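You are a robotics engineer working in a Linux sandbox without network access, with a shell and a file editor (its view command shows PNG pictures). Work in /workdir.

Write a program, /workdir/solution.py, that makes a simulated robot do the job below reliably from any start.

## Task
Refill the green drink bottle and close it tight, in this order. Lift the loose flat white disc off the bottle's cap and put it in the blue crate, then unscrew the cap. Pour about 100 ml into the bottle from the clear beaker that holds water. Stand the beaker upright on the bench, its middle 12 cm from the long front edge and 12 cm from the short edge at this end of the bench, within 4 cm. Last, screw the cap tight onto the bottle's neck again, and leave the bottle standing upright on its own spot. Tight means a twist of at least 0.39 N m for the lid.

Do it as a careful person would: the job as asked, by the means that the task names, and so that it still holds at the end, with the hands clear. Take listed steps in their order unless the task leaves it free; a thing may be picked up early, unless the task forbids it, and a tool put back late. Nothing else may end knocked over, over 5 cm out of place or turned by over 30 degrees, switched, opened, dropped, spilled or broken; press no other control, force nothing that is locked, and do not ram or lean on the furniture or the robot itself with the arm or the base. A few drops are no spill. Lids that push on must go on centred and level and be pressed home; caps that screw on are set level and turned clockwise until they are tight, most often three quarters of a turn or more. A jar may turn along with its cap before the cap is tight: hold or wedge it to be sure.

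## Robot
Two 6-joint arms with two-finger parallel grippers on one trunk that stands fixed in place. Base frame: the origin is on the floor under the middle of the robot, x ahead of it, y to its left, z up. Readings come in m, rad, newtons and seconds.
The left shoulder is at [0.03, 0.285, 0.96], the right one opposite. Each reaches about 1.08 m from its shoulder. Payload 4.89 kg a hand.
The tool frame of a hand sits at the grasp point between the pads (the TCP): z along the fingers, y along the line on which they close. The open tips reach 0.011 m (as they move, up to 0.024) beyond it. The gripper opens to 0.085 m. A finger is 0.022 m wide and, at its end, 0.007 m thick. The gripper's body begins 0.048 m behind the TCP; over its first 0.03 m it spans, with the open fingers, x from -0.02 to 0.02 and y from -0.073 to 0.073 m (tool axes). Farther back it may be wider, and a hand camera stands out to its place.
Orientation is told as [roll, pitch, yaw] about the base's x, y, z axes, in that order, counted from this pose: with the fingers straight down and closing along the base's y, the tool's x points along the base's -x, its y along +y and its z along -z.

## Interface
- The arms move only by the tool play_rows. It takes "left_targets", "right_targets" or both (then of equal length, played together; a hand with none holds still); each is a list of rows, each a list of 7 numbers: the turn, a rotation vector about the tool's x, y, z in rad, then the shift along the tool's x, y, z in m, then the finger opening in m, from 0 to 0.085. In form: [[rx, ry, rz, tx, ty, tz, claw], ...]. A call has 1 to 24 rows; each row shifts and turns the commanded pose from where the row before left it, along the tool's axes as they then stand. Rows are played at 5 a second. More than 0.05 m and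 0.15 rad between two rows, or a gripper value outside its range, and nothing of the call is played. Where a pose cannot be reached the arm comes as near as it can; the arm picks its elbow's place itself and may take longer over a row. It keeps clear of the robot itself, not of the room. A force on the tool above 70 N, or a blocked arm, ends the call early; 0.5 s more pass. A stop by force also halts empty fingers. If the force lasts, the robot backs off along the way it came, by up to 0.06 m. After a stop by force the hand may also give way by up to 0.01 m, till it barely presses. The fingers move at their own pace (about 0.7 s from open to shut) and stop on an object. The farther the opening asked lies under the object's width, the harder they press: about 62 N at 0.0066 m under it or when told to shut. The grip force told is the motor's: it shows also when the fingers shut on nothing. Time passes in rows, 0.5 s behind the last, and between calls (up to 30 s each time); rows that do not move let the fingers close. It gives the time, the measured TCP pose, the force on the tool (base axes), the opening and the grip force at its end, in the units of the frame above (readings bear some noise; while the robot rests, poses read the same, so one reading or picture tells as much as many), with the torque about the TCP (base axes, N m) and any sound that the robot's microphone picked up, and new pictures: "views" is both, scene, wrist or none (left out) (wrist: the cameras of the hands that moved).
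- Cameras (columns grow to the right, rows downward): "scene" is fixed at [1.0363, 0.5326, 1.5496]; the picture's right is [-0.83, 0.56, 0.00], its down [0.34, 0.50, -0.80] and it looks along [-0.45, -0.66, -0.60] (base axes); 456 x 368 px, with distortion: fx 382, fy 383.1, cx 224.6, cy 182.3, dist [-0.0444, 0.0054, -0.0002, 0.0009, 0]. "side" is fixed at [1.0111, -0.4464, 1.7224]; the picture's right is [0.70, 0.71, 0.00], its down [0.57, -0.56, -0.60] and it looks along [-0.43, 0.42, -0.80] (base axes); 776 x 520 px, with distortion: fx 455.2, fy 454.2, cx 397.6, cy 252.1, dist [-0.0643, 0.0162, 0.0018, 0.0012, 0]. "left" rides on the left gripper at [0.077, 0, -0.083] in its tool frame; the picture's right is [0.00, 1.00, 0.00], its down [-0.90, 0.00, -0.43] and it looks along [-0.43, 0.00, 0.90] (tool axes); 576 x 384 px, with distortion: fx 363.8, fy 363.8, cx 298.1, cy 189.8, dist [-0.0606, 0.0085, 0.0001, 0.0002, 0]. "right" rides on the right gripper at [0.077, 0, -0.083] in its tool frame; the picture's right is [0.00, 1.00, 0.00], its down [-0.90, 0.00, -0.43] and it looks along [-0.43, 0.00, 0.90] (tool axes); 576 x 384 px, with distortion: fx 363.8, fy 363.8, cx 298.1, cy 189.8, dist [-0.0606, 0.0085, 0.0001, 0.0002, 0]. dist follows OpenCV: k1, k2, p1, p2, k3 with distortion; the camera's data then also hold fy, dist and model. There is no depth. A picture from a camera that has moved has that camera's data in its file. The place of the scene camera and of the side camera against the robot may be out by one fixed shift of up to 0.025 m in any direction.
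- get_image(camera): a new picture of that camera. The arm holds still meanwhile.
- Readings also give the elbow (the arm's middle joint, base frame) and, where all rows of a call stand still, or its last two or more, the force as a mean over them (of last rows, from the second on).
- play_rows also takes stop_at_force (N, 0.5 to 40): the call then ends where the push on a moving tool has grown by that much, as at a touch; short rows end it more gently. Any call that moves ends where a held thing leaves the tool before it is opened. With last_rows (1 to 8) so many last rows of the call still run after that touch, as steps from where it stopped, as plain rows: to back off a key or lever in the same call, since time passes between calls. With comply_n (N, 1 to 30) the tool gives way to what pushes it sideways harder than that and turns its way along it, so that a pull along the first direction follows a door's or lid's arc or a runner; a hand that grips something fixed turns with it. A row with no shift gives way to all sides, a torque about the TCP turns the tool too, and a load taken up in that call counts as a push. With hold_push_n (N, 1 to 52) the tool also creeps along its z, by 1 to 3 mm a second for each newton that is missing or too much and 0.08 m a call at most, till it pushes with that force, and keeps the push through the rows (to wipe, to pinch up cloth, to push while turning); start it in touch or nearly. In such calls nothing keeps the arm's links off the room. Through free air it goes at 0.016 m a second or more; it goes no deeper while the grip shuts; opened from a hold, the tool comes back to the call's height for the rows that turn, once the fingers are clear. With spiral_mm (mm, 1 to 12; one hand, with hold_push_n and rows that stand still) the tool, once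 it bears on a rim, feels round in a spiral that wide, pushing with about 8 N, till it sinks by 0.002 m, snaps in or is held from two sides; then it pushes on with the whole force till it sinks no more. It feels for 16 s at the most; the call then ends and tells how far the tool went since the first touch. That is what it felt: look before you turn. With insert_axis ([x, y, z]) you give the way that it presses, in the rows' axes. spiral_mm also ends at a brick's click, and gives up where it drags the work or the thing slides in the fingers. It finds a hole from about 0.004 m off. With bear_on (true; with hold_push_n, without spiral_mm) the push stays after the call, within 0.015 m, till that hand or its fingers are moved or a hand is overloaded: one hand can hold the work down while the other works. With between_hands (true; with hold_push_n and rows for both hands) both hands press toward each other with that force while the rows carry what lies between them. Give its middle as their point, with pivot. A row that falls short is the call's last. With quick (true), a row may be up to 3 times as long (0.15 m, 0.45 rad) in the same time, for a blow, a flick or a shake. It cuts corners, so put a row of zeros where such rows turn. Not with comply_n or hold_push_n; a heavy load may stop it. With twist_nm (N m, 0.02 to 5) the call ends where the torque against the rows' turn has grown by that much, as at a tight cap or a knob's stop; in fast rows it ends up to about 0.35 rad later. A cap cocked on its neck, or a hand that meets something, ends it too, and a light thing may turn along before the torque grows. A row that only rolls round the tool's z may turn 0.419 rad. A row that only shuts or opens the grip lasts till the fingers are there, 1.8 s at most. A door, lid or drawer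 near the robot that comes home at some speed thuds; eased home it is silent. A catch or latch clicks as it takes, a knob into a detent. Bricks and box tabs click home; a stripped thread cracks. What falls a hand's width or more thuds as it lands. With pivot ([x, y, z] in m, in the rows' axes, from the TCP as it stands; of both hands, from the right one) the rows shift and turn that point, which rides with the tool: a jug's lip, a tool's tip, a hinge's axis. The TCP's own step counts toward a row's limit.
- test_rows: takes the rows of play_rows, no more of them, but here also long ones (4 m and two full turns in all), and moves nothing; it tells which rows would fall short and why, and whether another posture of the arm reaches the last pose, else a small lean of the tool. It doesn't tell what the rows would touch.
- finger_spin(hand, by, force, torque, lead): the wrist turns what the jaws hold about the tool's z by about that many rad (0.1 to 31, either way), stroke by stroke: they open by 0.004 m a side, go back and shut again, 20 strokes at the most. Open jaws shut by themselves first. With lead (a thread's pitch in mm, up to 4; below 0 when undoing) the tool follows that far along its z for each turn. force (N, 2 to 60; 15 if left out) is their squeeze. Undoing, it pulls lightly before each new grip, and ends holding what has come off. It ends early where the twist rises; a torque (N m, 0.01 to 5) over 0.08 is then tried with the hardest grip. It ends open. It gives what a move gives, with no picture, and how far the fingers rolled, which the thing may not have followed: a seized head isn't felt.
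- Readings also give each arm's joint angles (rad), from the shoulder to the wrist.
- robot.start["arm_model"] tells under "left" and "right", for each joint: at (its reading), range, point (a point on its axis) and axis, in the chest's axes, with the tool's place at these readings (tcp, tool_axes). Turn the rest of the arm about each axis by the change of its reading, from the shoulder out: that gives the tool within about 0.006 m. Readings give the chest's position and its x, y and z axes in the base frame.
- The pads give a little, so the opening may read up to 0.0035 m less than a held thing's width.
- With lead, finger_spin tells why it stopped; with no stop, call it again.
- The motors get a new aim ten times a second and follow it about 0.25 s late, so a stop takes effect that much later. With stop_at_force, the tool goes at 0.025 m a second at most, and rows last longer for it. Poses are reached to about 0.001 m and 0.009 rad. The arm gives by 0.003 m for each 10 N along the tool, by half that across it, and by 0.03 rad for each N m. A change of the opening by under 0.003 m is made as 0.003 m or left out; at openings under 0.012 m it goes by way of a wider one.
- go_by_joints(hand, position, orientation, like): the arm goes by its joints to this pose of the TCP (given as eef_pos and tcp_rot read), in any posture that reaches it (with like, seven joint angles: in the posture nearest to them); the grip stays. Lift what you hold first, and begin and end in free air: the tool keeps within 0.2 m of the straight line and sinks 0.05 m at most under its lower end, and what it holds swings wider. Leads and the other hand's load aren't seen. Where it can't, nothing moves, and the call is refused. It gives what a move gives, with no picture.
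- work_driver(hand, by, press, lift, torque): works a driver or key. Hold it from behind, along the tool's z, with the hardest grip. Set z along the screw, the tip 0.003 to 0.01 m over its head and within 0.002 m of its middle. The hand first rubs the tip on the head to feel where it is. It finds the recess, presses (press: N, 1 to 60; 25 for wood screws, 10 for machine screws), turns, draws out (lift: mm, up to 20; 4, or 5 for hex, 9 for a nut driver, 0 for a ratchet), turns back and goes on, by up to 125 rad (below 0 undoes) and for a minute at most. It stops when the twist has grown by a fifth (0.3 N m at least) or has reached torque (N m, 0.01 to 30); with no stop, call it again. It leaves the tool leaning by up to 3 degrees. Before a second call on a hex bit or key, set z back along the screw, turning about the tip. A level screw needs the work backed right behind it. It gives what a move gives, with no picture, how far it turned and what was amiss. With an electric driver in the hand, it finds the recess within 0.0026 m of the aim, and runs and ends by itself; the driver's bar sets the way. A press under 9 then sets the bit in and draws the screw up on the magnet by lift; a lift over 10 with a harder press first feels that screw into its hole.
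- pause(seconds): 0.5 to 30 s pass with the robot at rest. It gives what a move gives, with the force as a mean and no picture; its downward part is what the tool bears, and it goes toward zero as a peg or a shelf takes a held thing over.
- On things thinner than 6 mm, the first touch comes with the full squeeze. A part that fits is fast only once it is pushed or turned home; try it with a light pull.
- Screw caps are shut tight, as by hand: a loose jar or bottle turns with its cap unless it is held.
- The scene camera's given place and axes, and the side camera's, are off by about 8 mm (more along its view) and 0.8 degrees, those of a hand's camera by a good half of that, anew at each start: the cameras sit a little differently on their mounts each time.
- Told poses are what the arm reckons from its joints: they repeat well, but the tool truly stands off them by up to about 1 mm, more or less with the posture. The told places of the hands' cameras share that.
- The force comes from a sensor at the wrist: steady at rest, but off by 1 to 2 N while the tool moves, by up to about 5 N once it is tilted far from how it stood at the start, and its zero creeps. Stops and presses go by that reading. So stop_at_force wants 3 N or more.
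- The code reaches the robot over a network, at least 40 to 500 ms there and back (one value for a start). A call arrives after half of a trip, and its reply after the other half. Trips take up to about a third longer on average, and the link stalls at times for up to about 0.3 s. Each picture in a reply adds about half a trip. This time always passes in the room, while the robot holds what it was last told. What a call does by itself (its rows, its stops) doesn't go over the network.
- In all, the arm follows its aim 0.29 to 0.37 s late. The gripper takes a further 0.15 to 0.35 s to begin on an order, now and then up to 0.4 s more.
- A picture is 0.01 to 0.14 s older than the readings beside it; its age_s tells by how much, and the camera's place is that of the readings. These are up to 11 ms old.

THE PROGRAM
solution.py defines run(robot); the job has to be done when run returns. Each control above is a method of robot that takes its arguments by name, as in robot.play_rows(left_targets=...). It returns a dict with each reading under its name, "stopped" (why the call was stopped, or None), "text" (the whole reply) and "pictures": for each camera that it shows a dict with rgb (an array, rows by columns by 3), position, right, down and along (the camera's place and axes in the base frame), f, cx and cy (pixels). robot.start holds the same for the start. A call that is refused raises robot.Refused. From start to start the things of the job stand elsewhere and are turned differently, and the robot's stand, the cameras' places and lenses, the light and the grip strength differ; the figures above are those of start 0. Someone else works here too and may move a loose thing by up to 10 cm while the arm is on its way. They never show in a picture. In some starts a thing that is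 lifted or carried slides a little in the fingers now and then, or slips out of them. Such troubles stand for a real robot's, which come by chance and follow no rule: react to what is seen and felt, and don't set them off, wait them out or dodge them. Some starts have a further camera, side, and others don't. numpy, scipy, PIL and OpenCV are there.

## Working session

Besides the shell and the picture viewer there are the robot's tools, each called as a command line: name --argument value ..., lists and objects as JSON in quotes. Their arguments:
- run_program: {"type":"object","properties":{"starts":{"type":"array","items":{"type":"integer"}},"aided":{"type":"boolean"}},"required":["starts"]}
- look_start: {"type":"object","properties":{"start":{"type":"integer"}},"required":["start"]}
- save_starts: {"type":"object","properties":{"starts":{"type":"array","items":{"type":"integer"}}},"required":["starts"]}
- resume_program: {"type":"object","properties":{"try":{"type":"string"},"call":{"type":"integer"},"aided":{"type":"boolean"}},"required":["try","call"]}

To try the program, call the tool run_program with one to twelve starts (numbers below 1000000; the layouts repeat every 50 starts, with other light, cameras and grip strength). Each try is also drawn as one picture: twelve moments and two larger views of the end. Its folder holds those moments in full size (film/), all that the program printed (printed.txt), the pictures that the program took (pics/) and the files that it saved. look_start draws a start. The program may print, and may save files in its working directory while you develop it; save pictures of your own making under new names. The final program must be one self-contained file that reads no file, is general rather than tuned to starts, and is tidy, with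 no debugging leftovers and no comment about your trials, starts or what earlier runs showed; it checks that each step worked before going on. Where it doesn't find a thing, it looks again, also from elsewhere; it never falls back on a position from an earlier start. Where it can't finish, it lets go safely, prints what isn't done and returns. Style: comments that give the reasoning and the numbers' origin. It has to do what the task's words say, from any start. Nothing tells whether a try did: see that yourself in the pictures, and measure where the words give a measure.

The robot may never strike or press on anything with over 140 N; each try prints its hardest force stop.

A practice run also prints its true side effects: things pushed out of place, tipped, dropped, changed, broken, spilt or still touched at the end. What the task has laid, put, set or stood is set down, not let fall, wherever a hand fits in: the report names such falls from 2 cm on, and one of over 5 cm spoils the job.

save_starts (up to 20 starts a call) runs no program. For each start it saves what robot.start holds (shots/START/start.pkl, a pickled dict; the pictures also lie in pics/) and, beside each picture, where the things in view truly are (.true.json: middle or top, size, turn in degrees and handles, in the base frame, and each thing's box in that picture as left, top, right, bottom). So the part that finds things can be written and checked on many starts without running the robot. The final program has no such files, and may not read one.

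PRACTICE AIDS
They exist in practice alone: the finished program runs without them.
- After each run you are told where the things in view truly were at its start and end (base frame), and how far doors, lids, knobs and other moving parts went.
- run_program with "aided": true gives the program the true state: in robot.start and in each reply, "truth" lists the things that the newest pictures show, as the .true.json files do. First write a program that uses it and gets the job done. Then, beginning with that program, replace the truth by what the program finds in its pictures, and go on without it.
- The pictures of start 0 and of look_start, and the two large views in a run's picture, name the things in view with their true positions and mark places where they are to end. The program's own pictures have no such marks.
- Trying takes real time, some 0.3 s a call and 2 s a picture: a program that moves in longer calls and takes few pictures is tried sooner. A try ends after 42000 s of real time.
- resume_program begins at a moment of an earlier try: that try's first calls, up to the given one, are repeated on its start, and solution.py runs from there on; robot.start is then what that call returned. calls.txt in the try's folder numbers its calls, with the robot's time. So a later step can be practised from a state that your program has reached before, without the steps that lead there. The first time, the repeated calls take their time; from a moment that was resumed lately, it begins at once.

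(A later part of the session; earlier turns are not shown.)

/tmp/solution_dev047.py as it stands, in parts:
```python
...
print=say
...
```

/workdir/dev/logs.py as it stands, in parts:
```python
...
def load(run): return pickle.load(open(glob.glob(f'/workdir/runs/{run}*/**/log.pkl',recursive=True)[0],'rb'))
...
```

View /tmp/ends.png

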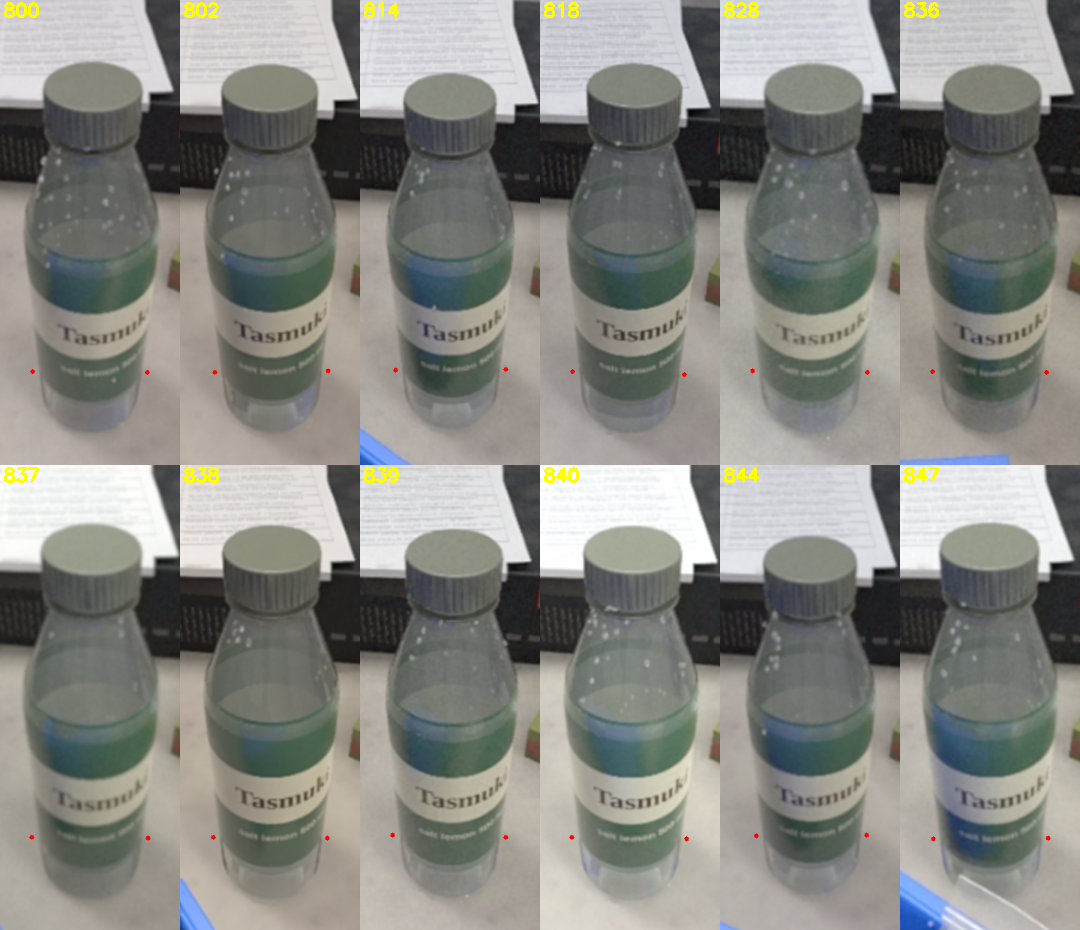

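View /workdir/runs/071_start818/film.png

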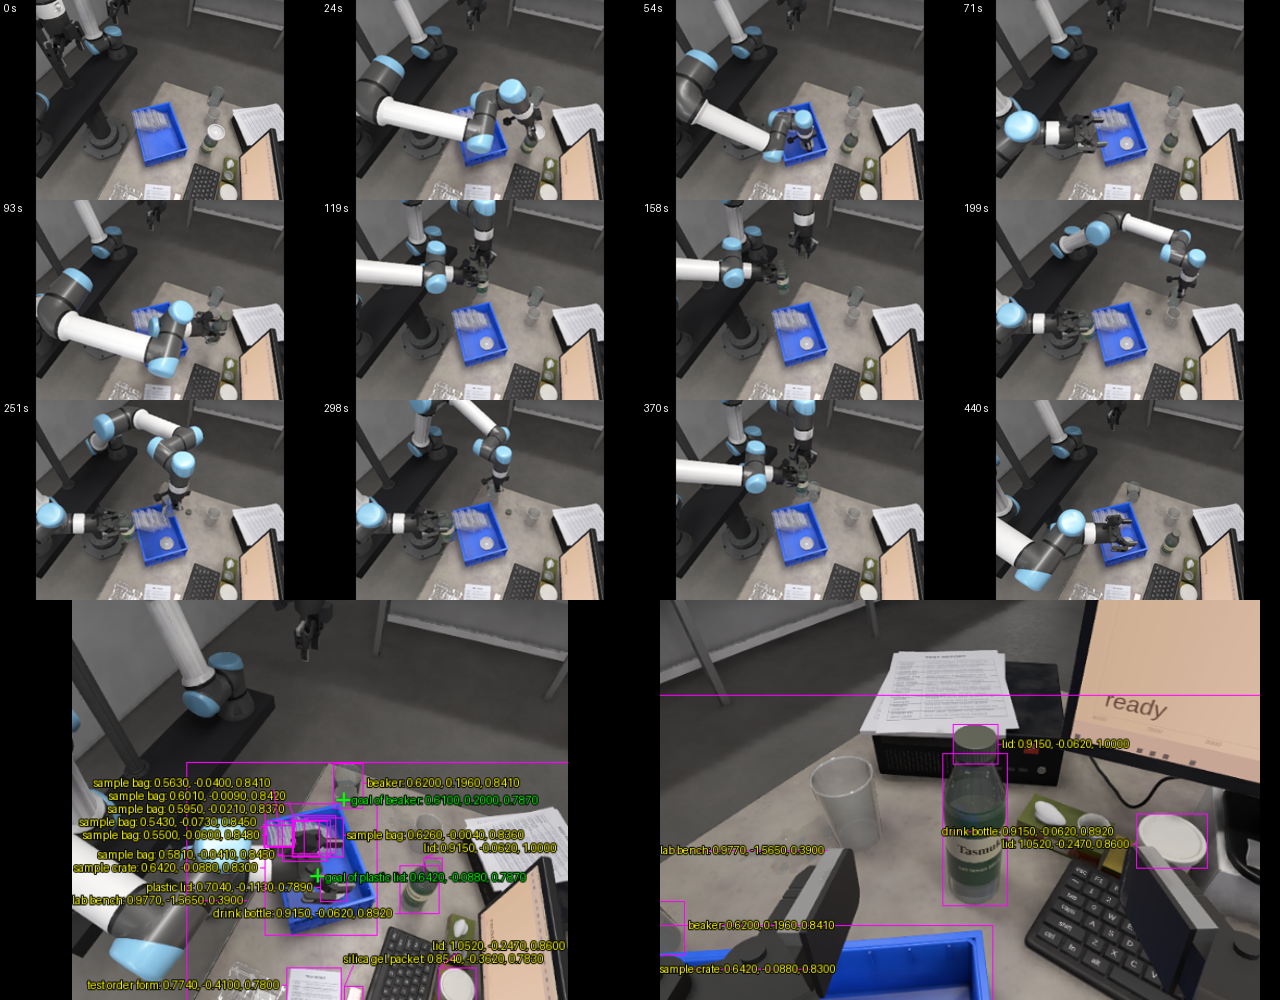

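```bash
cd /workdir && sed -n 88,175p runs/071_start818/calls.txt | awk '{printf "%s:%s(%.1f) ", $1, substr($4,1,4), $2-p; p=$2} END {print ""}'; python3 - <<'EOF'
import json,glob,os,numpy as np
for f in sorted(glob.glob('/workdir/runs/071_start818/pics/*.json'))[4:]:
    j=json.load(open(f)); n=os.path.basename(f)
    if 100<int(n[:3])<215: print(n,np.round(j['position'],3))
EOF
```

```text
88:play(181.1) 89:test(0.3) 90:play(2.8) 91:play(4.6) 92:get_(0.3) 93:test(1.0) 94:test(0.4) 95:test(0.3) 96:test(0.3) 97:play(3.8) 98:get_(0.3) 99:play(2.2) 100:get_(0.3) 101:play(1.5) 102:play(3.6) 103:play(2.0) 104:play(2.0) 105:get_(0.3) 106:test(0.9) 107:play(2.5) 108:play(1.8) 109:play(2.0) 110:play(2.4) 111:test(0.3) 112:test(0.3) 113:play(1.8) 114:play(3.4) 115:get_(0.4) 116:test(0.9) 117:test(0.4) 118:test(0.3) 119:test(0.3) 120:test(0.3) 121:play(4.0) 122:get_(0.4) 123:play(2.2) 124:get_(0.3) 125:play(1.4) 126:play(3.5) 127:play(2.0) 128:play(2.0) 129:get_(0.3) 130:test(0.9) 131:play(3.4) 132:test(0.4) 133:play(1.2) 134:play(3.8) 135:play(3.2) 136:play(1.3) 137:get_(0.3) 138:play(4.4) 139:play(2.5) 140:play(1.2) 141:get_(0.3) 142:play(3.4) 143:play(2.4) 144:play(1.1) 145:get_(0.4) 146:play(2.3) 147:play(1.2) 148:play(3.6) 149:play(2.5) 150:play(2.2) 151:play(2.4) 152:play(3.6) 153:play(3.0) 154:test(0.4) 155:play(3.2) 156:play(2.4) 157:get_(0.3) 158:play(1.9) 159:get_(0.3) 160:get_(1.0) 161:test(1.0) 162:play(1.3) 163:play(1.2) 164:get_(0.3) 165:play(1.9) 166:play(2.4) 167:play(1.9) 168:play(1.7) 169:play(2.0) 170:get_(0.4) 171:test(0.6) 172:play(2.1) 173:play(3.4) 174:get_(0.3) 175:play(2.3) 
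104_left.json [0.787 0.068 0.945]
107_left.json [0.79  0.07  0.946]
118_left.json [0.475 0.139 1.294]
124_left.json [0.809 0.205 1.108]
126_left.json [0.809 0.205 1.028]
132_left.json [0.808 0.205 0.978]
144_left.json [0.397 0.218 1.297]
151_left.json [0.779 0.226 1.108]
153_left.json [0.78  0.225 1.03 ]
159_left.json [0.778 0.225 0.978]
168_left.json [ 0.602 -0.045  1.284]
172_right.json [0.531 0.06  1.173]
177_left.json [0.531 0.042 1.296]
191_left.json [0.592 0.108 1.014]
193_left.json [0.59  0.109 1.01 ]
194_left.json [0.59  0.109 1.01 ]
198_left.json [0.591 0.109 1.01 ]
205_left.json [0.591 0.11  1.034]
209_left.json [0.787 0.07  1.134]
211_left.json [0.789 0.067 1.045]
213_left.json [0.789 0.068 0.936]
```

```bash
cd /workdir && cmp solution.py dev/solution_071.py && echo "identical to tested build" && python3 -m py_compile solution.py && echo compiles && wc -l solution.py && echo "--- file/truth/debug/trial references:" && grep -nEi "open\(|truth|pickle|imwrite|imread|np\.save|np\.load|\.json|environ|debug|TODO|earlier run|trial|start [0-9]+" solution.py; echo "--- imports:"; grep -nE "^(import|from) " solution.py
```

```text
identical to tested build
compiles
1481 solution.py
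--- file/truth/debug/trial references:
--- imports:
8:import copy
9:import math
10:from collections import namedtuple
12:import cv2
13:import numpy as np
14:from scipy.optimize import least_squares, minimize
15:from scipy.spatial.transform import Rotation
```

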